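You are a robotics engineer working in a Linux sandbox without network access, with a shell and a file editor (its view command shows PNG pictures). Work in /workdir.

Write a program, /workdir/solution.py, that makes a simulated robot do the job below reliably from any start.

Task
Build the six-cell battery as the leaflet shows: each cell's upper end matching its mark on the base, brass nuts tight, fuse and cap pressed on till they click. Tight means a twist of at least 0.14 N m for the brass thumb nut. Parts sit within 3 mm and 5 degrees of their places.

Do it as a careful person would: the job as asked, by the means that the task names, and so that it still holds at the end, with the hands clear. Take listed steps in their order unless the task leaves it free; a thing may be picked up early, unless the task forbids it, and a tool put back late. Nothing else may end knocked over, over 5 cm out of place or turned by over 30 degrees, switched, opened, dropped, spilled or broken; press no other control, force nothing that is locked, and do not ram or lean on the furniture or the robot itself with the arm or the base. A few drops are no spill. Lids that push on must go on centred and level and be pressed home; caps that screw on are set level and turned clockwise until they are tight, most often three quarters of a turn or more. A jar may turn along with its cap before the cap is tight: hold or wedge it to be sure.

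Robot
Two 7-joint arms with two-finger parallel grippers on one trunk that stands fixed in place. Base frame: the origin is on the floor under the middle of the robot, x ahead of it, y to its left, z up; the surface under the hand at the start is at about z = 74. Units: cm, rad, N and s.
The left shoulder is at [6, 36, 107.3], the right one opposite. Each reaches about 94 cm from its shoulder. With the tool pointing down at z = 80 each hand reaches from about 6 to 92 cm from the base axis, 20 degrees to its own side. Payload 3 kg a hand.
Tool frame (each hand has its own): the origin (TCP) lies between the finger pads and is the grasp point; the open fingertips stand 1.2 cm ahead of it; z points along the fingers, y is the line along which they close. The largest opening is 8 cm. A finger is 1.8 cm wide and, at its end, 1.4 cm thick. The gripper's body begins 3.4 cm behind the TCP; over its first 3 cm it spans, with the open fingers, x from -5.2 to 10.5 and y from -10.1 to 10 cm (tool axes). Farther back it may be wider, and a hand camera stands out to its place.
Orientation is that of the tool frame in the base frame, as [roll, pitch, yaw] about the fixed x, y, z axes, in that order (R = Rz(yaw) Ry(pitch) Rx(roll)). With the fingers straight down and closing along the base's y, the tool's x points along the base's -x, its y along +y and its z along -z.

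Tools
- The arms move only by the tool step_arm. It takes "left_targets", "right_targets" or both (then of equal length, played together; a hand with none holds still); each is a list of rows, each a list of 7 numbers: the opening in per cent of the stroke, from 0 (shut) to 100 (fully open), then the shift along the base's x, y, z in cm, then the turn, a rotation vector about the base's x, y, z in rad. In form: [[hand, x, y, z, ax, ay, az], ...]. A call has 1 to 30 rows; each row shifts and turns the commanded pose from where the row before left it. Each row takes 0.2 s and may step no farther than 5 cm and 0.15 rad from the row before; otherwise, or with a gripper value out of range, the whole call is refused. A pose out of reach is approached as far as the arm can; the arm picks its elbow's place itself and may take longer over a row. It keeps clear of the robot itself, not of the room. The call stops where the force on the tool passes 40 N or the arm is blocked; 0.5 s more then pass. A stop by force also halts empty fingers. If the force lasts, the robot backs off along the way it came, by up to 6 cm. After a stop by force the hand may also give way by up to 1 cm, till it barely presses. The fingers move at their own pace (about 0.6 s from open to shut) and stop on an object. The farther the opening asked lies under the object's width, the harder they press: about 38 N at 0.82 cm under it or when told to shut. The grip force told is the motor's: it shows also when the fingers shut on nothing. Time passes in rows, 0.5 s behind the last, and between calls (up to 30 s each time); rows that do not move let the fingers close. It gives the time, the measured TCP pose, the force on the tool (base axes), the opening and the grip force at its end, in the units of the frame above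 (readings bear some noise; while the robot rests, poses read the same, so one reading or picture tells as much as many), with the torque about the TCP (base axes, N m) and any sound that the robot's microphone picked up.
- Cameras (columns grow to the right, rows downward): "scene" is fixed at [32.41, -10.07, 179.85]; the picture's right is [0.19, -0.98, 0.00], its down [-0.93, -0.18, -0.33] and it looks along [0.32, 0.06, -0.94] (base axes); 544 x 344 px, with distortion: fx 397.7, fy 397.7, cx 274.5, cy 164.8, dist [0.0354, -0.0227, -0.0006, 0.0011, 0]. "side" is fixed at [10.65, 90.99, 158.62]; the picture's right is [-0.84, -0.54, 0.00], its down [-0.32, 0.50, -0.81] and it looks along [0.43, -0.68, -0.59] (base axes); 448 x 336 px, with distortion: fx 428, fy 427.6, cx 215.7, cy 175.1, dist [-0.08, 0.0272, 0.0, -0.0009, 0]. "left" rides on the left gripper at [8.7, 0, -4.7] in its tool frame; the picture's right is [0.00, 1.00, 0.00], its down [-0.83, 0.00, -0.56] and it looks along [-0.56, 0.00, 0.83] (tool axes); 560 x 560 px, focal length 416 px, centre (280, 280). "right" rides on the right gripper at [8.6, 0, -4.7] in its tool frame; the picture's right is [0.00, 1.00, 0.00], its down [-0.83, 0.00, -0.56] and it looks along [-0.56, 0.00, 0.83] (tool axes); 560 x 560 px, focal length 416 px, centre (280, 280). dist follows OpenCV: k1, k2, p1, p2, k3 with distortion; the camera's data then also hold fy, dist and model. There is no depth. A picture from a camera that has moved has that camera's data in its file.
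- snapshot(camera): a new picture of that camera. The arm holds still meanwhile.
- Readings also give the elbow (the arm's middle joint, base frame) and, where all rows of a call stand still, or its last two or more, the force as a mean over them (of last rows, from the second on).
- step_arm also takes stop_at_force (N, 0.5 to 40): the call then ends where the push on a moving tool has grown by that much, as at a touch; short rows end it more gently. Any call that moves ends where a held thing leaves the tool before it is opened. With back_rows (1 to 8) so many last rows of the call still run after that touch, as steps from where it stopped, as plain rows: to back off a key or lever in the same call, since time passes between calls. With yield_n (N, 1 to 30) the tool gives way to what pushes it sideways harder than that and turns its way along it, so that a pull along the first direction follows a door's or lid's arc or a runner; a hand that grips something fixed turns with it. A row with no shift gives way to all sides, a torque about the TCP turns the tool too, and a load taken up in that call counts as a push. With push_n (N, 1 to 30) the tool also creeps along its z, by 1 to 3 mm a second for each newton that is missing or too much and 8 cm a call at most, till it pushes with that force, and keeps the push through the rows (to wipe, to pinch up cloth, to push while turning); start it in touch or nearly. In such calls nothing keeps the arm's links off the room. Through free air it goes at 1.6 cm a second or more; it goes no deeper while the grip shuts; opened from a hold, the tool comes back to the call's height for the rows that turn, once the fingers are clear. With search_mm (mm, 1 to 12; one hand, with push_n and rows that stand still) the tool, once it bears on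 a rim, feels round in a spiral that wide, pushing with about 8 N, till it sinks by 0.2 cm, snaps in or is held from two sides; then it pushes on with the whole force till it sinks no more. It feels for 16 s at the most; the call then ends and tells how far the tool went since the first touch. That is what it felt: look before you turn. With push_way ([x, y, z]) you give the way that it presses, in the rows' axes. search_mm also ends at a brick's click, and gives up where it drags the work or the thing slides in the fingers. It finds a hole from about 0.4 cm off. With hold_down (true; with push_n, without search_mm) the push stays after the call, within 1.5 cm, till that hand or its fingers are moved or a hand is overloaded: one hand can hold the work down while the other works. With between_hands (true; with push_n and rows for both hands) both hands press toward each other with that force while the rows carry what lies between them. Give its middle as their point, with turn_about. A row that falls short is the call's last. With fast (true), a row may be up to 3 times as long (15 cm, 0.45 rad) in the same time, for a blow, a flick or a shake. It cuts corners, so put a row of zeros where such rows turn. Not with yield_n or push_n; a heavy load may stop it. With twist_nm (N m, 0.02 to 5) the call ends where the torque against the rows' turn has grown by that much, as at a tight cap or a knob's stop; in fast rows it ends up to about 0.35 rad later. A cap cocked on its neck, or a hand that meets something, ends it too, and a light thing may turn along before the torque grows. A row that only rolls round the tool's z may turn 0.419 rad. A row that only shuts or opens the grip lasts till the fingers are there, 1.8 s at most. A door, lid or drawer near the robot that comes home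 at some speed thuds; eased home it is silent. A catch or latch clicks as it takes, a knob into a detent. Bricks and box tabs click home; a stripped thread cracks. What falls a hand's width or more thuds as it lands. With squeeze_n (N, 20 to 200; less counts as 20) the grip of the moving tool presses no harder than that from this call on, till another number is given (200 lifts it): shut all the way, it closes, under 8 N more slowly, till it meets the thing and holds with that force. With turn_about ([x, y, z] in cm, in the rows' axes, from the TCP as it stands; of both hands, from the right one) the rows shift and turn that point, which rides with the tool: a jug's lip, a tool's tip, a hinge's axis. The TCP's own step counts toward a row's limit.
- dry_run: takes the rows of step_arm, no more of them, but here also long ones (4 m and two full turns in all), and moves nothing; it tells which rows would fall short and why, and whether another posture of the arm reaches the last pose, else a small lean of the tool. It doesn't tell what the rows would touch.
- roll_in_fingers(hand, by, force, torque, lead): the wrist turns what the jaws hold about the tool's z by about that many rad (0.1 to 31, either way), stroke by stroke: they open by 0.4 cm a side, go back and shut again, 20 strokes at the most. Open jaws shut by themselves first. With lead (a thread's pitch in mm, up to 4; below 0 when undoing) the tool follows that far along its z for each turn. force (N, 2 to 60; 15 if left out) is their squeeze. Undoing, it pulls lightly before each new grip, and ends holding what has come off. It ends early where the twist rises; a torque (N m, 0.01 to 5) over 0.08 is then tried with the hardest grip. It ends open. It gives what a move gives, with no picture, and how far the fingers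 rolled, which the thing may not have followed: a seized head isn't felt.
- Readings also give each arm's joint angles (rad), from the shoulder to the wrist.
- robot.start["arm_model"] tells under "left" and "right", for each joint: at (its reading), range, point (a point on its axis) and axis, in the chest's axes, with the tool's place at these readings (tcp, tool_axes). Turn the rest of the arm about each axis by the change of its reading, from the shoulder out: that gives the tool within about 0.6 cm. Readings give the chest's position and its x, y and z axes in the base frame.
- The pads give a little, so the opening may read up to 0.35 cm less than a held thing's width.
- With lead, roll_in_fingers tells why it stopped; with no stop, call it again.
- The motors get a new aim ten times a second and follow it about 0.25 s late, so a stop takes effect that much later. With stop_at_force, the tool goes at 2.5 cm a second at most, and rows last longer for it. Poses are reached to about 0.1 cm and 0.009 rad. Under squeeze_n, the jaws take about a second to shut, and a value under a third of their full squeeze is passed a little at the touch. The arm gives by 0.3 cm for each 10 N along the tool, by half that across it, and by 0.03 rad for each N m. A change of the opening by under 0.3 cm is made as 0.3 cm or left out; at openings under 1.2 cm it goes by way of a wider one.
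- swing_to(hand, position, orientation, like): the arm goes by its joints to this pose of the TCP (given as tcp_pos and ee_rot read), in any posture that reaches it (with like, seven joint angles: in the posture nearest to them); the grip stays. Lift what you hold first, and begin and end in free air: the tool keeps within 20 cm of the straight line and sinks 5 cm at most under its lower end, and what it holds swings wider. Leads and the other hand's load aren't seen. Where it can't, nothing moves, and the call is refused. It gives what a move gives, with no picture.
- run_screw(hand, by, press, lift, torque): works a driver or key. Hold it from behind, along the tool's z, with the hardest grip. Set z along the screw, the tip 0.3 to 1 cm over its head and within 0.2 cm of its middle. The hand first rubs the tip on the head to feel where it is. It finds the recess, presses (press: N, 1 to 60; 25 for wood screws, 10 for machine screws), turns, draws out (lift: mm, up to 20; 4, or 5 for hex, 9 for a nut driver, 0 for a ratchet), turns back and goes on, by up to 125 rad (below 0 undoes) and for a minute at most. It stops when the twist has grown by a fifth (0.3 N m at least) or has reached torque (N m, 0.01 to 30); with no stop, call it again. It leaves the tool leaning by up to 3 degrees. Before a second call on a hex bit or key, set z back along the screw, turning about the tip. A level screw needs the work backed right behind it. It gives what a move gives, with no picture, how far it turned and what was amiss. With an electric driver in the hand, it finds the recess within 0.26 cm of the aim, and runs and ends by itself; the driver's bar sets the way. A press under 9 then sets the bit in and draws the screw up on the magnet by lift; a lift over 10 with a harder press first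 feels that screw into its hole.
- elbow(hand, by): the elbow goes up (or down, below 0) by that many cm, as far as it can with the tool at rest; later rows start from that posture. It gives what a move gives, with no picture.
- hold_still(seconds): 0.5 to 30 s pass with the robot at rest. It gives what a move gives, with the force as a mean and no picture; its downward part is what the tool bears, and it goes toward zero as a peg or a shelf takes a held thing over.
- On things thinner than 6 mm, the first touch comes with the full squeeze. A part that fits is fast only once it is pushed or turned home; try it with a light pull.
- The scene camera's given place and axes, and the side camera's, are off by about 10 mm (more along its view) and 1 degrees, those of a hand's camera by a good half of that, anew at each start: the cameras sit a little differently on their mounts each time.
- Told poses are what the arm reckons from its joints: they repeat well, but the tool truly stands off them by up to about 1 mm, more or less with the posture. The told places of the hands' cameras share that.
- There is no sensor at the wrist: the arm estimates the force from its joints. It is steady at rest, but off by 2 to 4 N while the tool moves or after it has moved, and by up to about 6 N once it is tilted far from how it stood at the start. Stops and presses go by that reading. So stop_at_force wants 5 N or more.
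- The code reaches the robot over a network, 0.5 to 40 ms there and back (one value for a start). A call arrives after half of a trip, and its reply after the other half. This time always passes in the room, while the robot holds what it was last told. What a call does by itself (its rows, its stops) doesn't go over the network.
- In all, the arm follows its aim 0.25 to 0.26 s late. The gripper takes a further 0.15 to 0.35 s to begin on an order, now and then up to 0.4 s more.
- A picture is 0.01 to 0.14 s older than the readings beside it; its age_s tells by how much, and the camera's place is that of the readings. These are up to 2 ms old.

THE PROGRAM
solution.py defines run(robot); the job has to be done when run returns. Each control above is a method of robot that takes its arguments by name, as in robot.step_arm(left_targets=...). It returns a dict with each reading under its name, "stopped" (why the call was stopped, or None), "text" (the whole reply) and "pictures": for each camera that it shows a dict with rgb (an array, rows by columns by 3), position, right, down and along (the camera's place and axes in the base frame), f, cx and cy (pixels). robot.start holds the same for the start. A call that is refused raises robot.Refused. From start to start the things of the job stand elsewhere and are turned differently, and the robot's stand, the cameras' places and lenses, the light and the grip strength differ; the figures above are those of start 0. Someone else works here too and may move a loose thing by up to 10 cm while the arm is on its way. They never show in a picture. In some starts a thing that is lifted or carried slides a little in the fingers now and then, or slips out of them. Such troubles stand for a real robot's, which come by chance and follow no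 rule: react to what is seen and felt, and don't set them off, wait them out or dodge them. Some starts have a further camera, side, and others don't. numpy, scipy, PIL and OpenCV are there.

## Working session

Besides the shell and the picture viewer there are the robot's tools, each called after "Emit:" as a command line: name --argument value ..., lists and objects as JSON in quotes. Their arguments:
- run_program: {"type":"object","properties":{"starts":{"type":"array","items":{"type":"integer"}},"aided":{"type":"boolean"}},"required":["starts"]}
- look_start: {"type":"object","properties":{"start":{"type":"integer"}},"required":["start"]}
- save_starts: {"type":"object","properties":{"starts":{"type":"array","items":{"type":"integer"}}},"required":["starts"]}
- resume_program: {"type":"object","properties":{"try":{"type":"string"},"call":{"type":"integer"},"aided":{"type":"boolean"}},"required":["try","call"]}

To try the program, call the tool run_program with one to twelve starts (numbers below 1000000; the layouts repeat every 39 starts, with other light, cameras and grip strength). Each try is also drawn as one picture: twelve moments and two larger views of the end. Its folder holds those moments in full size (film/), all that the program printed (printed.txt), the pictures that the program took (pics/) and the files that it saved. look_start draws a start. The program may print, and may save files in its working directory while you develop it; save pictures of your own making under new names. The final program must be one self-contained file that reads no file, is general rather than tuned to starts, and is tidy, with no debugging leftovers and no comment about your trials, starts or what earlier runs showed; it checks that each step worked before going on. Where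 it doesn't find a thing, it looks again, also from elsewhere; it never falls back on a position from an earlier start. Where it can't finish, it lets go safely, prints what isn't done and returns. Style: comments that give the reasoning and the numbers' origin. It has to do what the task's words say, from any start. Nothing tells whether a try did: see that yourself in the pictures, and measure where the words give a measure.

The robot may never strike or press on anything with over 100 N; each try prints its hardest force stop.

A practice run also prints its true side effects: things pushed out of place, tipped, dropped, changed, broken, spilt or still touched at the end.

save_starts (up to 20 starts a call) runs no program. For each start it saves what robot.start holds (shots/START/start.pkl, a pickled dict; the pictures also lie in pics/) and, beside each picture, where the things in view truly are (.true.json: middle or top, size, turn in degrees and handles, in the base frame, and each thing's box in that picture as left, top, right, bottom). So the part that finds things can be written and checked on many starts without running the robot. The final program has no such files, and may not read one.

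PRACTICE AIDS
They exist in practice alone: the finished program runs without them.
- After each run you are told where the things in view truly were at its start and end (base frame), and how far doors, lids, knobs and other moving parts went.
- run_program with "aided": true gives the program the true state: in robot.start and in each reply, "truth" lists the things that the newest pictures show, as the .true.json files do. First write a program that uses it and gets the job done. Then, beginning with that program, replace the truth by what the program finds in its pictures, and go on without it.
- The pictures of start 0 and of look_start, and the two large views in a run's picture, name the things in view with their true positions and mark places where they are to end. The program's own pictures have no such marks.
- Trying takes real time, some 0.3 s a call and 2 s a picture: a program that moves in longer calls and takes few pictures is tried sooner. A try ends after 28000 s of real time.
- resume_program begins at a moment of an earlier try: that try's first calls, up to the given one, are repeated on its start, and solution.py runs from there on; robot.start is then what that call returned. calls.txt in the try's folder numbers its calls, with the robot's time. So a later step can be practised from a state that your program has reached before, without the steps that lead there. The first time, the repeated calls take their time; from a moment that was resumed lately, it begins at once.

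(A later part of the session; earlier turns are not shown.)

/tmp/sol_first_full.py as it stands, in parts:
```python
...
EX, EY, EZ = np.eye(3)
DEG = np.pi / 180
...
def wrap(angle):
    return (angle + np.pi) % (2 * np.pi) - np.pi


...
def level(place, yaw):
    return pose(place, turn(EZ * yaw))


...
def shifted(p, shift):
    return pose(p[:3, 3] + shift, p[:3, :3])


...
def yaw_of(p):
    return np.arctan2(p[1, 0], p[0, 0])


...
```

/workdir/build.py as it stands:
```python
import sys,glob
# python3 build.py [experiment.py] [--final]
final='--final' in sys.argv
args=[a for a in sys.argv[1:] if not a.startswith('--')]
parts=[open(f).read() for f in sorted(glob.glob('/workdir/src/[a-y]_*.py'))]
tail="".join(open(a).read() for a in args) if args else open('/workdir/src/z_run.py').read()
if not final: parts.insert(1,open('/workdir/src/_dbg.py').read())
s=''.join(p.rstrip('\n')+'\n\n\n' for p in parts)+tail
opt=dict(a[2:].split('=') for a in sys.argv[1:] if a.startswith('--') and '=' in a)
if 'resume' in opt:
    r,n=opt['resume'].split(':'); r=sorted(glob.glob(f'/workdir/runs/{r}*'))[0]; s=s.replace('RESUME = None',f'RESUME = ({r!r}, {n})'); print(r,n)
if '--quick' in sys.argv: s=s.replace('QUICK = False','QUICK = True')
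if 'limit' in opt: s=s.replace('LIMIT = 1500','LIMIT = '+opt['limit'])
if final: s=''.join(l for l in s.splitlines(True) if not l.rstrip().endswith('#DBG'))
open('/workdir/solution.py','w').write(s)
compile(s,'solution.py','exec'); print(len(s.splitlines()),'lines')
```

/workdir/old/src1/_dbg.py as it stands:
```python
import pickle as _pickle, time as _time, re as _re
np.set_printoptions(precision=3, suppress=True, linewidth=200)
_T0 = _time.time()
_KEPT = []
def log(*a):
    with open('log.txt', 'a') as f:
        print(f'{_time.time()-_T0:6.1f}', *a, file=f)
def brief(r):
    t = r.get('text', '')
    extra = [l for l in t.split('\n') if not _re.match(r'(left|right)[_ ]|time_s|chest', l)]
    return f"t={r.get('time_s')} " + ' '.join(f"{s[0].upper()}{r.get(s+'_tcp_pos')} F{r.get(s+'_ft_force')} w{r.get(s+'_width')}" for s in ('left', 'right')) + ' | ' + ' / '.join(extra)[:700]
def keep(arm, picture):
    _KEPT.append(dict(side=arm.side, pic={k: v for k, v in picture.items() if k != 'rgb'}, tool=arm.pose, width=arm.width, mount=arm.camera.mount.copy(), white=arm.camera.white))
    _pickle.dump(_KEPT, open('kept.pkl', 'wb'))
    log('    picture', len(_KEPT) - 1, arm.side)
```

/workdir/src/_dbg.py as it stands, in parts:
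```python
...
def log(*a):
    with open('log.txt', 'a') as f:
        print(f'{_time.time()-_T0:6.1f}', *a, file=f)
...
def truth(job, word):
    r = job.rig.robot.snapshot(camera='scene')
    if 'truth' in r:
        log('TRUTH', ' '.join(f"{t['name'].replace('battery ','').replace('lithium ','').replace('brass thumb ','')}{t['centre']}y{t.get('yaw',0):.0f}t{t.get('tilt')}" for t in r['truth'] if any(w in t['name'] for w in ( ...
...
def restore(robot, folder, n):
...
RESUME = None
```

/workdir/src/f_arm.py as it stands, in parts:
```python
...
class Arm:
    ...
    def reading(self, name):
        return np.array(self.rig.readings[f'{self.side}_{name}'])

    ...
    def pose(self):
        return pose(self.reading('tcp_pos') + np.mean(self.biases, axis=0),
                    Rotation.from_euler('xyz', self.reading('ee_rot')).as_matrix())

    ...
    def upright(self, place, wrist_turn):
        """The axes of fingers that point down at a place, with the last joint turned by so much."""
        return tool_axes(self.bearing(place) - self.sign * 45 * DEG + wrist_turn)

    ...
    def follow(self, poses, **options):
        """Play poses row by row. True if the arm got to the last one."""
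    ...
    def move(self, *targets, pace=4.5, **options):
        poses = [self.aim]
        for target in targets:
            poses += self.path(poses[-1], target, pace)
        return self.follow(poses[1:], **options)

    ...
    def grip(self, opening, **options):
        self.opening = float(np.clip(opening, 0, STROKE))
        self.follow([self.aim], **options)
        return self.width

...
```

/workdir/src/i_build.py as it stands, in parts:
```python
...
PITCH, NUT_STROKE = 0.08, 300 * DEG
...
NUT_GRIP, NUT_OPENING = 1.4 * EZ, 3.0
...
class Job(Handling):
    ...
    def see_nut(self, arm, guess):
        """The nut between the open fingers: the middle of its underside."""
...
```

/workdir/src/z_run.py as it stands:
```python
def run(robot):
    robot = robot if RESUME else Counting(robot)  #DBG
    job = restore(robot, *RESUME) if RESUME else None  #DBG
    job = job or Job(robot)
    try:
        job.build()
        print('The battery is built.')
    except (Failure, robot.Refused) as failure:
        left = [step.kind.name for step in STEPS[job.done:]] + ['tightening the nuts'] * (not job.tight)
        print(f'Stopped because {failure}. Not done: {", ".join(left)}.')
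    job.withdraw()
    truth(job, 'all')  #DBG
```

Emit:
resume_program --try "031_start36" --call 928 --aided true

```text
start 36: the program ran to its end; ended at 1122 s after 160 calls; force stops 0; side effects: none; picture: runs/032_start36/film.png
truly, at the start (base frame, cm): battery base middle [62.4, -1.3, 79.4], turned -95.0 degrees; link strip middle [57.1, 22.3, 75.7], turned -90.0 degrees; black cell holder middle [69.1, 22.4, 76.0], turned -90.0 degrees; grey cell holder middle [39.3, -0.4, 74.6], turned 153.0 degrees; contact board middle [75.1, 22.4, 76.4], turned -90.0 degrees; battery cover middle [63.1, 22.4, 75.9], turned -90.0 degrees; lithium cell middle [46.2, -10.5, 77.5], turned 89.0 degrees; lithium cell middle [68.6, -20.6, 78.1], turned -93.0 degrees; lithium cell middle [79.9, -24.5, 77.5], turned -46.0 degrees; lithium cell middle [74.1, -15.7, 78.1], turned -93.0 degrees; lithium cell middle [73.9, -2.3, 77.5], turned -17.0 degrees; lithium cell middle [68.4, -25.8, 78.1], turned -93.0 degrees; brass thumb nut middle [53.7, -4.9, 74.6], turned 130.0 degrees; brass thumb nut middle [51.0, 0.9, 74.6], turned -24.0 degrees; purple fuse middle [78.8, -5.7, 74.4], turned 29.0 degrees; red socket cap middle [71.4, -7.3, 74.8], turned 94.0 degrees
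truly, at the end (base frame, cm): battery base middle [58.1, 3.9, 79.4], turned -39.0 degrees; link strip middle [58.1, 4.0, 75.3], turned -39.0 degrees; black cell holder middle [58.2, 4.0, 76.2], turned -39.0 degrees; grey cell holder middle [58.1, 3.9, 82.2], turned 140.0 degrees; contact board middle [58.1, 3.9, 83.8], turned -40.0 degrees; battery cover middle [58.1, 3.9, 83.5], turned -40.0 degrees; lithium cell middle [62.8, 0.1, 79.1], turned -13.0 degrees; brass thumb nut middle [64.5, -1.3, 84.6], turned -76.0 degrees; brass thumb nut middle [51.8, 9.1, 84.6], turned 104.0 degrees; purple fuse middle [78.8, -5.7, 74.4], turned 29.0 degrees; red socket cap middle [71.4, -7.3, 74.8], turned 94.0 degrees; cell stand middle [71.2, -20.8, 74.9], turned -93.0 degrees; small parts board middle [56.5, -20.5, 75.0], turned -90.0 degrees; strip board middle [63.1, 22.4, 74.7], turned -90.0 degrees; battery leaflet middle [91.9, 3.0, 87.3], turned -90.0 degrees; blue case middle [49.5, 53.5, 75.5], turned -90.0 degrees
```

```bash
cd /workdir; ./ls_ "" 400
```

```text
   1.2 FOUND base[58.2  3.9 74.8]t0s0.37 cap[71.5 -7.1 74.9]t1s0.86 fuse[79.  -6.  74.7]t1s0.69
   1.6 NUT 0.66 [ 8.019 -0.492 10.099]
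  62.2 EXP 0 0.0 0.01 [(True, (0.43), -0.01, -0.01), (True, (0.42), 0.01, 0.01), (True, (0.42), 0.01, 0.0), (True, (0.42), -0.06, -0.04), (True, (0.42), -0.02, 0.01), (True, (0.43), 0.03, 0.04), (True, (0.42), -0.08, -0.04), (True, (0.42), 0.0, 0.02)] -0.02 False
  62.7 NUT 0.51 [ 8.03  -0.429 10.059]
  63.1 TRUTH base[58.1, 3.9, 79.4]y-39t0 nut[64.5, -1.3, 84.8]y-131t0 nut[51.7, 9.1, 84.6]y104t0
 126.9 EXP 1 0.03 0.06 [(True, (0.42), 0.01, 0.02), (True, (0.42), 0.03, -0.02), (True, (0.42), -0.09, -0.09), (True, (0.42), 0.09, 0.05), (True, (0.42), 0.02, 0.04), (True, (0.42), -0.05, -0.03), (True, (0.42), -0.04, -0.03), (True, (0.42), -0.01, -0.01)] 0.02 False
 127.4 NUT 0.48 [ 8.085 -0.414 10.015]
 127.7 TRUTH base[58.1, 3.9, 79.4]y-39t0 nut[64.5, -1.3, 84.7]y36t0 nut[51.7, 9.1, 84.6]y104t0
 195.2 EXP 2 0.11 0.1 [(True, (0.42), 0.06, 0.03), (True, (0.42), -0.04, -0.06), (True, (0.42), -0.04, -0.03), (True, (0.42), -0.09, -0.1), (True, (0.43), 0.08, 0.08), (True, (0.42), 0.0, 0.0), (True, (0.43), 0.0, 0.01), (True, (0.42), -0.1, -0.1)] -0.07 False
 195.6 NUT 0.46 [ 8.091 -0.416  9.977]
 195.9 TRUTH base[58.1, 3.9, 79.4]y-39t0 nut[64.5, -1.3, 84.7]y-154t0 nut[51.7, 9.1, 84.6]y104t0
 261.2 EXP 3 -0.06 -0.1 [(True, (0.42), -0.04, -0.05), (True, (0.43), -0.08, -0.07), (True, (0.42), 0.02, -0.05), (True, (0.42), -0.05, -0.04), (True, (0.43), -0.08, -0.09), (True, (0.42), -0.05, -0.04), (True, (0.42), -0.04, -0.03), (True, (0.42), 0.13, 0.09)] 0.1 False
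 261.8 NUT 0.47 [ 8.063 -0.42   9.939]
 262.1 TRUTH base[58.1, 3.9, 79.4]y-39t0 nut[64.5, -1.3, 84.6]y13t0 nut[51.7, 9.1, 84.6]y104t0
 307.8 EXP 4 0.0 -0.01 [(True, (0.42), -0.11, -0.13), (True, (0.42), 0.11, 0.07), (True, (0.42), 0.1, 0.06), (True, (0.42), 0.13, 0.11), (True, (0.42), 0.16, 0.03), (True, (0.42), 0.02, 0.02), (True, (0.42), 0.02, 0.03), (True, (0.42), 0.11, 0.05)] 0.05 False
 308.2 NUT 0.51 [ 8.037 -0.442  9.943]
 308.5 TRUTH base[58.1, 3.9, 79.4]y-39t0 nut[64.5, -1.3, 84.6]y-74t0 nut[51.8, 9.1, 84.6]y104t0
 364.6 EXP 5 0.08 0.08 [(True, (0.42), 0.21, 0.18), (True, (0.42), -0.01, -0.03), (True, (0.41), 0.15, 0.13), (True, (0.42), 0.19, 0.12), (True, (0.42), 0.32, 0.22), (True, (0.43), 0.12, 0.05), (True, (0.42), 0.1, 0.06), (True, (0.42), 0.13, 0.08)] 0.05 False
 365.2 NUT 0.47 [ 8.069 -0.438  9.928]
 365.7 TRUTH base[58.1, 3.9, 79.4]y-39t0 nut[64.5, -1.3, 84.6]y-76t0 nut[51.8, 9.1, 84.6]y104t0
 389.1 EXP 6 0.01 0.02 [(True, (0.41), -0.05, -0.07), (False, (0.14), 0.1, 0.12)] 0.04 False
 389.7 NUT 0.68 [ 8.118 -0.549  9.929]
 390.2 TRUTH base[58.1, 3.9, 79.4]y-39t0 nut[64.5, -1.3, 84.6]y-76t0 nut[51.8, 9.1, 84.6]y104t0
```

```bash
cd /workdir && cat > exp/d4.py <<'E'
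def run(robot):
    job=restore(robot,*RESUME); arm=job.arms[1]
    def roll(angle,T,step=0.41):
        y0=arm.reading('joint angles')[6]; p0=arm.pose; n=int(abs(angle)/step)+1; t0=_time.time()
        ok=arm.follow([arm.aim@level((0,0,0),angle*(i+1)/n) for i in range(n)],twist_nm=T)
        return f"T{T}:{'free' if ok else 'STOP'} {wrap(yaw_of(p0)-yaw_of(arm.pose)):.2f} tz{arm.reading('wrist_torque')[2]:.2f} g{arm.reading('gripper_force'):.0f} {_time.time()-t0:.0f}s"
    nut=job.see_nut(arm,arm.pose[:3,3]-NUT_GRIP)
    for k in range(3):
        arm.move(pose(nut+NUT_GRIP,arm.upright(nut,150*DEG))); arm.grip(0,squeeze_n=20)
        log('SOFT',roll(NUT_STROKE,0.2)); arm.grip(3.0); nut=job.see_nut(arm,nut); truth(job,'nut')
    for step in (0.41,0.14):
        arm.move(pose(nut+NUT_GRIP,arm.upright(nut,150*DEG))); arm.grip(0,squeeze_n=200)
        for T in (0.15,0.2,0.25,0.3,0.35,0.45):
            log('HARD',step,roll(0.8,T,step))
        arm.grip(3.0); nut=job.see_nut(arm,nut); truth(job,'nut')
    log([t for t in robot.snapshot(camera='scene')['truth'] if 'brass' in t['name']])
    arm.move(pose(nut+NUT_GRIP,arm.upright(nut,0))); arm.grip(0,squeeze_n=200)
    for T in (0.12,0.15,0.2,0.25):
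        log('UNDO',roll(-0.3,T,0.1)); truth(job,'nut')
    arm.grip(3.0)
    arm.move(shifted(arm.aim,4*EZ))
    for T in (0.12,0.15,0.2):
      for step in (0.41,0.14):
        o=[]
        for k in range(5):
            arm.move(pose(arm.aim[:3,3],arm.upright(nut,100*DEG))); o.append(roll(3.0,T,step)[:16])
        log('AIR',step,o)
E
python3 build.py exp/d4.py --resume=031:872 --limit=900
```

```text
/workdir/runs/031_start36 872
2045 lines
```

Emit:
resume_program --try "031_start36" --call 928 --aided true

```text
start 36: the program ran to its end; ended at 1271 s after 120 calls; force stops 0; side effects: none; picture: runs/033_start36/film.png
truly, at the start (base frame, cm): battery base middle [62.4, -1.3, 79.4], turned -95.0 degrees; link strip middle [57.1, 22.3, 75.7], turned -90.0 degrees; black cell holder middle [69.1, 22.4, 76.0], turned -90.0 degrees; grey cell holder middle [39.3, -0.4, 74.6], turned 153.0 degrees; contact board middle [75.1, 22.4, 76.4], turned -90.0 degrees; battery cover middle [63.1, 22.4, 75.9], turned -90.0 degrees; lithium cell middle [46.2, -10.5, 77.5], turned 89.0 degrees; lithium cell middle [68.6, -20.6, 78.1], turned -93.0 degrees; lithium cell middle [79.9, -24.5, 77.5], turned -46.0 degrees; lithium cell middle [74.1, -15.7, 78.1], turned -93.0 degrees; lithium cell middle [73.9, -2.3, 77.5], turned -17.0 degrees; lithium cell middle [68.4, -25.8, 78.1], turned -93.0 degrees; brass thumb nut middle [53.7, -4.9, 74.6], turned 130.0 degrees; brass thumb nut middle [51.0, 0.9, 74.6], turned -24.0 degrees; purple fuse middle [78.8, -5.7, 74.4], turned 29.0 degrees; red socket cap middle [71.4, -7.3, 74.8], turned 94.0 degrees
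truly, at the end (base frame, cm): battery base middle [58.8, 4.7, 79.4], turned -47.0 degrees; link strip middle [58.8, 4.8, 75.3], turned -47.0 degrees; black cell holder middle [58.9, 4.7, 76.2], turned -47.0 degrees; grey cell holder middle [58.8, 4.7, 82.2], turned 133.0 degrees; contact board middle [58.8, 4.7, 83.8], turned -47.0 degrees; battery cover middle [58.8, 4.7, 83.5], turned -47.0 degrees; lithium cell middle [56.4, 7.4, 79.1], turned -20.0 degrees; lithium cell middle [58.1, 5.6, 79.1], turned 28.0 degrees; lithium cell middle [59.7, 3.8, 79.1], turned -20.0 degrees; lithium cell middle [61.3, 2.1, 79.1], turned 72.0 degrees; lithium cell middle [63.0, 0.3, 79.1], turned -20.0 degrees; brass thumb nut middle [64.4, -1.3, 84.6], turned -63.0 degrees; brass thumb nut middle [53.2, 10.7, 84.6], turned 97.0 degrees; purple fuse middle [78.8, -5.7, 74.4], turned 29.0 degrees; red socket cap middle [71.4, -7.3, 74.8], turned 94.0 degrees; cell stand middle [71.2, -20.8, 74.9], turned -93.0 degrees
```

```bash
cd /workdir; ./ls_ "" 600 | grep -v " NUT"
```

```text
   1.4 FOUND base[58.2  3.9 74.8]t0s0.37 cap[71.5 -7.1 74.9]t1s0.86 fuse[79.  -6.  74.7]t1s0.69
  36.2 SOFT T0.2:free -1.04 tz-0.10 g17 14s
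  39.1 TRUTH base[58.1, 3.9, 79.4]y-39t0 nut[64.5, -1.2, 84.7]y121t0 nut[51.7, 9.1, 84.6]y105t0
  57.5 SOFT T0.2:free -1.04 tz-0.05 g17 12s
  61.1 TRUTH base[58.1, 3.9, 79.4]y-39t0 nut[64.5, -1.3, 84.7]y-179t0 nut[51.8, 9.1, 84.6]y105t0
  83.0 SOFT T0.2:free -1.04 tz0.02 g19 13s
  86.0 TRUTH base[58.1, 3.9, 79.4]y-39t0 nut[64.5, -1.3, 84.6]y-49t0 nut[51.8, 9.2, 84.6]y104t0
  92.6 HARD 0.41 T0.15:STOP 0.05 tz-0.07 g29 2s
  95.5 HARD 0.41 T0.2:STOP 0.28 tz0.13 g29 3s
  98.5 HARD 0.41 T0.25:free 0.80 tz0.12 g29 3s
 101.2 HARD 0.41 T0.3:free 0.80 tz0.15 g28 3s
 103.9 HARD 0.41 T0.35:free 0.80 tz-0.02 g28 3s
 106.9 HARD 0.41 T0.45:free 0.80 tz0.03 g30 3s
 110.0 TRUTH base[58.8, 4.7, 79.4]y-47t0 nut[64.4, -1.3, 84.6]y-84t0 nut[53.2, 10.7, 84.6]y97t0
 115.5 HARD 0.14 T0.15:STOP 0.02 tz0.08 g29 2s
 119.7 HARD 0.14 T0.2:STOP 0.57 tz0.04 g29 4s
 124.0 HARD 0.14 T0.25:STOP 0.46 tz-0.06 g29 4s
 128.1 HARD 0.14 T0.3:STOP 0.47 tz0.08 g29 4s
 133.3 HARD 0.14 T0.35:free 0.80 tz0.11 g28 5s
 138.2 HARD 0.14 T0.45:free 0.80 tz0.08 g29 5s
 142.0 TRUTH base[58.8, 4.7, 79.4]y-47t0 nut[64.4, -1.3, 84.6]y-86t0 nut[53.2, 10.7, 84.6]y97t0
 142.3 [{'name': 'brass thumb nut', 'centre': [64.4, -1.3, 84.6], 'size': [2.0, 2.0, 1.2], 'yaw': -86.0, 'tilt': 0, 'foot_top_z': [84.0, 85.2]}, {'name': 'brass thumb nut', 'centre': [53.2, 10.7, 84.6], 'size': [2.0, 2.0, 1.2], 'yaw': 97.0, 'tilt': 0, 'foot_top_z': [84.0, 85.2]}]
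 147.4 UNDO T0.12:STOP -0.10 tz0.02 g29 3s
 147.9 TRUTH base[58.8, 4.7, 79.4]y-47t0 nut[64.4, -1.3, 84.6]y-83t0 nut[53.2, 10.7, 84.6]y97t0
 150.1 UNDO T0.15:STOP -0.03 tz0.11 g29 2s
 150.5 TRUTH base[58.8, 4.7, 79.4]y-47t0 nut[64.4, -1.3, 84.6]y-81t0 nut[53.2, 10.7, 84.6]y97t0
 152.7 UNDO T0.2:STOP -0.06 tz-0.06 g29 2s
 153.2 TRUTH base[58.8, 4.7, 79.4]y-47t0 nut[64.4, -1.3, 84.6]y-77t0 nut[53.2, 10.7, 84.6]y97t0
 157.0 UNDO T0.25:free -0.30 tz0.01 g29 4s
 157.5 TRUTH base[58.8, 4.7, 79.4]y-47t0 nut[64.4, -1.3, 84.6]y-64t0 nut[53.2, 10.7, 84.6]y97t0
 165.6 AIR 0.41 ['T0.12:free 3.00 ', 'T0.12:free 3.01 ', 'T0.12:free 3.01 ', 'T0.12:STOP 0.82 ', 'T0.12:free 3.01 ']
 177.0 AIR 0.14 ['T0.12:free 3.01 ', 'T0.12:free 3.00 ', 'T0.12:free 3.01 ', 'T0.12:free 3.00 ', 'T0.12:STOP 0.80 ']
 183.7 AIR 0.41 ['T0.15:free 3.01 ', 'T0.15:free 3.01 ', 'T0.15:free 3.01 ', 'T0.15:STOP 0.36 ', 'T0.15:free 3.01 ']
 195.9 AIR 0.14 ['T0.15:STOP 1.50 ', 'T0.15:free 3.00 ', 'T0.15:free 3.00 ', 'T0.15:free 3.00 ', 'T0.15:free 3.01 ']
 204.1 AIR 0.41 ['T0.2:free 3.01 t', 'T0.2:free 3.01 t', 'T0.2:free 3.01 t', 'T0.2:free 3.01 t', 'T0.2:free 3.00 t']
 217.8 AIR 0.14 ['T0.2:free 3.01 t', 'T0.2:free 3.00 t', 'T0.2:free 3.00 t', 'T0.2:free 3.00 t', 'T0.2:free 3.00 t']
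```

```bash
cd /workdir && ls && wc -l src/*.py
```

```text
build.py
dev.py
ds.py
exp
lg
lib0.py
ls_
mont.py
old
pics
runs
shots
solution.py
src
start0
t1.py
t2.py
t3.py
t4.py
t5.py
t6.py
t7.py
tab.py
tfind.py
tgrey.py
tl.py
tleaf.py
tmp
tplan.py
troom.py
tview.py
    71 src/_dbg.py
    83 src/a_geometry.py
   324 src/b_vision.py
    82 src/c_parts.py
   165 src/d_find.py
    96 src/e_room.py
   248 src/f_arm.py
   350 src/g_plan.py
   246 src/h_job.py
   337 src/i_build.py
    12 src/z_run.py
  2014 total
```

```bash
cd /workdir && cat src/i_build.py
```

```text
# ---------------------------------------------------------------------------
# Building the battery
# ---------------------------------------------------------------------------

# The posts' thread moves a nut by this much for each turn; a stroke uses most of the wrist's range.
PITCH, NUT_STROKE = 0.08, 300 * DEG
# The TCP over a nut's underside, so that the fingertips keep 2 mm off the cover, and the opening round it.
NUT_GRIP, NUT_OPENING = 1.4 * EZ, 3.0
# The task asks for 0.14 N m; half as much again allows for the robot's estimate of it.
TIGHT = 0.22
# Where a part is aimed, along and across the battery, when it didn't go in: twice as measured, then
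# off by most of the 1 mm that the holes' chamfers catch.
AIMS = [(0, 0), (0, 0), (0.08, 0), (-0.08, 0), (0, 0.08), (0, -0.08)]


class Job(Handling):
    def __init__(self, robot):
        super().__init__(robot)
        # Whether the bench has to be looked over, and whether this step's part has been let go in its place.
        self.stale, self.released = True, False
        self.tight = False

    def locate(self, views, hidden_by=()):
        """Measure the battery. Once the cover is on, it is the top that matters, not the base."""
        battery = self.bench.battery
        covered = any(step.kind is COVER for step in STEPS[:self.done])
        shape = [prism for prism in battery.kind.shape if prism.high > 8.9 or not covered]
        hidden_by = [*hidden_by, *self.bench.hiding(battery)]
        guess = level(battery.pose[:3, 3], yaw_of(battery.pose))
        where, score = guess, 0.0
        for reaches in ((0.6, 0.3, 0.15, 0.07, 0.05), (1.8, 1.2, 0.6, 0.3, 0.15, 0.07, 0.05)):
            found, share = fit(shape, views, guess, np.array([1, 1, 0.5, 0.015, 0.015, 0.1]) * reaches[0], reaches,
                               hidden_by, guess @ pose((0, 0, 9 * covered)))
            where, score = max((where, score), (found, share * painted_share(battery.kind, views, found, hidden_by)),
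                               key=lambda fit: fit[1])
            if score > 2.5 * battery.kind.floor:
                break
        log('LOCATE', len(views), round(share, 2), round(score, 2), where[:3, 3], difference(battery.pose, where))  #DBG
        if score < battery.kind.floor:
            raise Trouble('the battery is no longer where it was')
        battery.pose = where

    def height_of(self, step, where):
        """How high the higher foot of a part stands over the base's underside."""
        return apply(inverse(self.bench.battery.pose), step.feet(where))[:, 2].max()

    def put_on(self, arm, step):
        """Put the part in the hand in its place. False if that can't be done as it is held."""
        battery = self.bench.battery
        for aim in AIMS:
            put = self.bench.best_put(arm, step)
            log('PUT', arm.side, step.kind.name, aim, put)  #DBG
            if not put:
                return False
            spin, release = put

            def tool_at(z):
                return step.place(battery.pose @ pose((*aim, 0)), z, spin) @ inverse(arm.held)

            over = max(step.mouth, POST_TOP) + 1.0
            views = self.views_from(arm, tool_at(over) @ pose((0, 0, -2.5)), 6)
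            self.locate(views)
            self.go(arm, tool_at(over))
            self.measure_load(arm)
            arm.move(tool_at(over))
            if not arm.move(tool_at(step.mouth + 0.45), pace=1, stop_at_force=8):
                continue
            # Part and battery are now in one picture, so the camera's errors are the same for both.
            self.locate([*views, self.measure_load(arm)])
            arm.settle(tool_at(step.mouth + 0.45), step.feet(arm.held))
            log('AT', apply(inverse(battery.pose), step.feet(arm.pose @ arm.held)).ravel())  #DBG
            # The arm gives by 0.03 cm for each newton, so it is aimed that much past the seat.
            last = release if release > step.seat else step.seat - 0.03 * step.force - 0.1
            first = step.mouth - 2 * step.bite if step.kind.long else last
            self.rig.heard = ''
            arm.move(shifted(arm.aim, (first - step.mouth - 0.45) * EZ), pace=0.2, stop_at_force=step.force)
            # A strip that has missed a post swings in the fingers with hardly any force, so look.
            self.measure_load(arm)
            height = self.height_of(step, arm.pose @ arm.held)
            log('IN', round(height, 2), 'snap' in self.rig.heard)  #DBG
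            if height < step.mouth - step.bite:
                if step.kind.long:
                    now = self.height_of(step, arm.aim @ arm.held)
                    arm.move(shifted(arm.aim, (last - now) * EZ), pace=0.5, stop_at_force=step.force)
                    log('DOWN TO', round(self.height_of(step, arm.pose @ arm.held), 2))  #DBG
                self.released = True
                if step.kind is NUT:
                    # Of the 0.5 cm down to the cover, half is enough to have it safely on the thread.
                    arm.load = None
                    self.run_down(arm, self.stroke(arm, (arm.pose @ arm.held)[:3, 3], NUT_STROKE), 0.2)
                self.let_go(arm)
                return True
            arm.move(shifted(arm.aim, 1.5 * EZ), pace=0.5)
        return False

    def over_battery(self, step, z, arm=None, yaws=(0, 1, 2, 3), x=None):
        """The handiest arm and upright tool pose at a height over a step's place, clear of the posts."""
        battery, relief = self.bench.battery.pose, self.bench.relief()
        options = []
        for other, k in itertools.product(self.arms, yaws):
            place = apply(battery, (step.x if x is None else x, 0, z))
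            tool = pose(place, tool_axes(yaw_of(battery) + k * np.pi / 2))
            if other.might_reach(tool) and headroom(relief.wide, apply(tool, HAND)) > 0.1:
                turn_to = abs(other.wrist_turn(tool) - other.wrist_turn(other.aim))
                options.append((strain(other, tool) + 0.1 * turn_to + other.parked, other, tool))
        if not options:
            raise Trouble(f'no hand can get over the {step.kind.name}')
        return min(options, key=lambda option: option[0])[1:]

    def seen_on(self, step):
        """The pose in which this step's part is seen on the battery, or None."""
        battery, kind = self.bench.battery, step.kind
        arm, tool = self.over_battery(step, max(step.seat, 5) + 9.5, yaws=(1, 3) if kind in (FUSE, CAP) else (0, 2))
        arm.opening = STROKE
        views = self.views_from(arm, tool, 6)
        self.locate(views, Part(kind, step.place(battery.pose, step.seat)).solids())
        hidden_by = [prism.solid(battery.pose, -0.06) for prism in battery.kind.shape]
        best = None, 0.0
        for z in np.arange(step.seat, step.mouth + 0.1, 0.4):
            guess = step.place(battery.pose, z)
            where, share = fit(kind.shape, views, guess, [0.1, 0.1, 0.3, 0.02, 0.05, 0.02 if kind.alike else 0.001],
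                               (0.25, 0.12, 0.06), hidden_by, guess @ inverse(step.upright))
            best = max(best, (where, share * painted_share(kind, views, where, hidden_by)), key=lambda fit: fit[1])
            if best[1] > 1.7 * kind.floor:
                break
        log('SEEN', kind.name, round(best[1], 2), best[0] is not None and apply(inverse(battery.pose), step.feet(best[0])).ravel())  #DBG
        return best[0] if best[1] > 0.6 * kind.floor else None

    def press(self, step, where, force):
        """Push a part home with the shut fingertips, a strip at its higher end."""
        feet = apply(inverse(self.bench.battery.pose), step.feet(where))
        x = 4 * np.sign(feet[feet[:, 2].argmax(), 0]) if step.kind.long else step.x
        x = FUSE_X if step.kind is BOARD and x > 0 else x
        top = max(prism.high for prism in step.shape if np.abs(prism.points[:, 0] - x).min() < 1.1)
        arm, tool = self.over_battery(step, top + TIP, yaws=(1, 3) if step.kind in (FUSE, CAP) else (0, 2), x=x)
        above = shifted(tool, (feet[:, 2].max() - step.seat + 0.8) * EZ)
        arm.opening = 0
        self.go(arm, above)
        arm.move(above, stop_at_force=8)
        arm.move(shifted(tool, -(0.03 * force + 0.1) * EZ), pace=0.2, stop_at_force=force)
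        log('PRESSED', force, round(arm.pose[2, 3] - tool[2, 3], 2), 'snap' in self.rig.heard)  #DBG
        arm.move(above)

    def check(self, step):
        """Whether this step's part is in its place, after pressing it home if need be."""
        for force in (20, 28, 34, None):
            where = self.seen_on(step)
            if where is None:
                return False
            over = self.height_of(step, where) - step.seat
            # A nut is tightened later, and the next strip pushes the link strip down.
            seated = over < {NUT: 0.42 + QUICK, LINK: 2.0}.get(step.kind, 0.22)
            if seated and (step.kind not in (FUSE, CAP) or 'snap' in self.rig.heard or force is None):
                return True
            if force and step.kind is NUT:
                arm, nut = self.reach_for_nut(step, where)
                self.run_down(arm, nut, 0.13)
                self.let_go(arm)
            elif force:
                self.press(step, where, force)
        raise Failure(f'the {step.kind.name} stays {over:.1f} cm over its seat')

    def see_nut(self, arm, guess):
        """The nut between the open fingers: the middle of its underside."""
        view = arm.look()
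        where, share = fit(NUT.shape, [view], pose(guess), [0.2, 0.2, 0.1, 0.003, 0.003, 0.001], (0.25, 0.12, 0.05, 0.03))
        score = share * painted_share(NUT, [view], where)
        log('NUT', round(score, 2), apply(inverse(self.bench.battery.pose), where[:3, 3]))  #DBG
        if score < 0.6 * NUT.floor:
            raise Trouble('the nut is not where it was')
        return where[:3, 3]

    def stroke(self, arm, nut, angle):
        """Turn the nut in the fingers clockwise and open them. Gives where it is then."""
        # 4 N from above make the thread catch. A row that only rolls the tool may turn 0.419 rad.
        arm.move(shifted(arm.aim, -0.12 * EZ))
        count = int(angle / 0.41) + 1
        arm.follow([arm.aim @ level((0, 0, 0), angle * (k + 1) / count) for k in range(count)], twist_nm=0.3)
        arm.grip(NUT_OPENING)
        return self.see_nut(arm, nut - PITCH * angle / (2 * np.pi) * EZ)

    def run_down(self, arm, nut, depth):
        """Screw the nut between the open fingers so much further down its post."""
        count = int(depth / PITCH * 2 * np.pi / NUT_STROKE + 0.9)
        for _ in range(0 if QUICK else count):
            angle = min(depth / PITCH * 2 * np.pi / count, NUT_STROKE)
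            arm.move(pose(nut + NUT_GRIP, arm.aim[:3, :3]))
            arm.move(pose(nut + NUT_GRIP, arm.upright(nut, angle / 2)))
            arm.grip(0, squeeze_n=20)
            nut = self.stroke(arm, nut, angle)
        return nut

    def reach_for_nut(self, step, where):
        """Bring open fingers round a nut that was seen on its post. Gives the arm and the nut's place."""
        arm, _ = self.over_battery(step, step.seat + 1.4)
        tool = pose(where[:3, 3] + NUT_GRIP, arm.upright(where[:3, 3], 0))
        arm.opening = NUT_OPENING
        self.go(arm, tool)
        arm.move(tool, pace=1, stop_at_force=8)
        return arm, self.see_nut(arm, where[:3, 3])

    def tighten(self, step, fully):
        """Screw a nut down to half a turn over the cover, and then, if asked, till it is tight."""
        where = self.seen_on(step)
        if where is None:
            raise Trouble('a nut was not seen on its post')
        gap = self.height_of(step, where) - step.seat
        arm, nut = self.reach_for_nut(step, where)
        nut = self.run_down(arm, nut, gap - PITCH / 2)
        for tries_left in range(4)[::-1] if fully and not QUICK else ():
            arm.move(pose(nut + NUT_GRIP, arm.upright(nut, 0)))
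            arm.settle(pose(nut + NUT_GRIP, arm.aim[:3, :3]), np.zeros((1, 3)), 0.05)
            reply = self.rig.call('roll_in_fingers', hand=arm.side, by=16, force=15, torque=TIGHT, lead=10 * PITCH)
            arm.aim, arm.opening = arm.pose, arm.width
            log('ROLLED', brief(reply)[-250:])  #DBG
            if 'twist' in reply['text']:
                break
            if not tries_left:
                raise Trouble('a nut did not come tight')
            nut = self.see_nut(arm, nut)
        arm.move(shifted(arm.aim, 3 * EZ), pace=1.5)
        truth(self, 'all')  #DBG

    def tighten_nuts(self):
        """The stack rests on the cells, 2 cm inside the posts, so one nut alone would lever its far
        end up. Hence neither is tightened before the other is nearly down, and the first one again."""
        first, second = [step for step in STEPS if step.kind is NUT]
        for step, fully in ((second, False), (first, True), (second, True), (first, True)):
            self.tighten(step, fully)
        self.tight = True
        return True

    def fetch(self, step, parts):
        """One move toward having one of the parts in a hand."""
        pick = self.bench.next_pick(step, parts)
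        if not pick:
            raise Trouble(f'there is no way to take the {parts[0].kind.name}')
        _, arm, grasp = pick
        log('PICK', round(pick[0], 2), arm.side, grasp.part.kind.name)  #DBG
        if grasp.part.inspected:
            self.take(arm, grasp)
        else:
            self.inspect(arm, grasp)

    def set_aside(self, arm, step):
        spot = self.bench.staging_spot(arm, step)
        if not spot:
            raise Trouble(f'there is no room to set the {arm.load.kind.name} down')
        log('STAGE', round(spot[0], 2))  #DBG
        self.set_down(arm, spot[1])

    def holder(self):
        return next((arm for arm in self.arms if arm.load), None)

    def place_base(self):
        """One move toward having the base where both hands can work on it. True when it is."""
        site = self.bench.better_site()
        if site and not site[1].part.inspected:
            self.inspect(*site[:2])
            return False
        if site:
            arm, grasp, tool = site
            self.take(arm, grasp)
            try:
                self.set_down(arm, tool)
            finally:
                self.stale = True
        return True

    def clear_site(self):
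        """One move toward having no part so near the base that the battery would hem it in."""
        if self.holder():
            self.set_aside(self.holder(), None)
            return False
        parts = [part for part in self.bench.hemmed_in() if self.bench.any_pick(part, self.bench.relief(part))]
        if parts:
            self.fetch(None, parts)
        return not parts

    def advance(self):
        """One move toward the next step's part being in its place. True when it is."""
        step, arm = STEPS[self.done], self.holder()
        if self.released:
            if not self.check(step):
                self.released = False
                raise Trouble(f'the {step.kind.name} did not stay in its place')
            self.done, self.released = self.done + 1, False
            self.bench.battery.kind = BUILT[self.done]
            truth(self, step.kind.name)  #DBG
            return True
        if not arm:
            parts = [part for part in self.bench.loose if part.kind is step.kind]
            if not parts:
                raise Trouble(f'the {step.kind.name} was not found')
            self.fetch(step, parts)
        elif arm.load.kind is not step.kind or not self.put_on(arm, step):
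            self.set_aside(arm, step)
        return False

    def persist(self, move):
        """Repeat a move until it says that it is done, looking the bench over after any trouble."""
        troubles = []
        for _ in range(30):
            checkpoint(self)  #DBG
            try:
                if self.stale:
                    self.survey(STEPS[self.done:][:self.released])
                    self.stale = False
                for arm in self.arms:
                    arm.straighten()
                if move():
                    return
            except Trouble as trouble:
                log('TROUBLE', trouble)  #DBG
                truth(self, 'all')  #DBG
                self.stale = True
                troubles.append(str(trouble))
                if len(troubles) > 5:
                    break
        raise Failure(troubles[-1] if troubles else 'the moves led nowhere')

    def build(self):
        if not self.done and not self.holder():  #DBG
          self.persist(self.place_base)
          self.persist(self.clear_site)
        for step in STEPS[self.done:]:
            if step.kind is FUSE and not self.tight:
                self.persist(self.tighten_nuts)
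            self.persist(self.advance)

    def withdraw(self):
        """Set down whatever a hand still holds, and take both hands well clear."""
        for arm in self.arms:
            spot = arm.load and self.bench.staging_spot(arm, None)
            if spot:
                self.set_down(arm, spot[1])
            arm.park()
```

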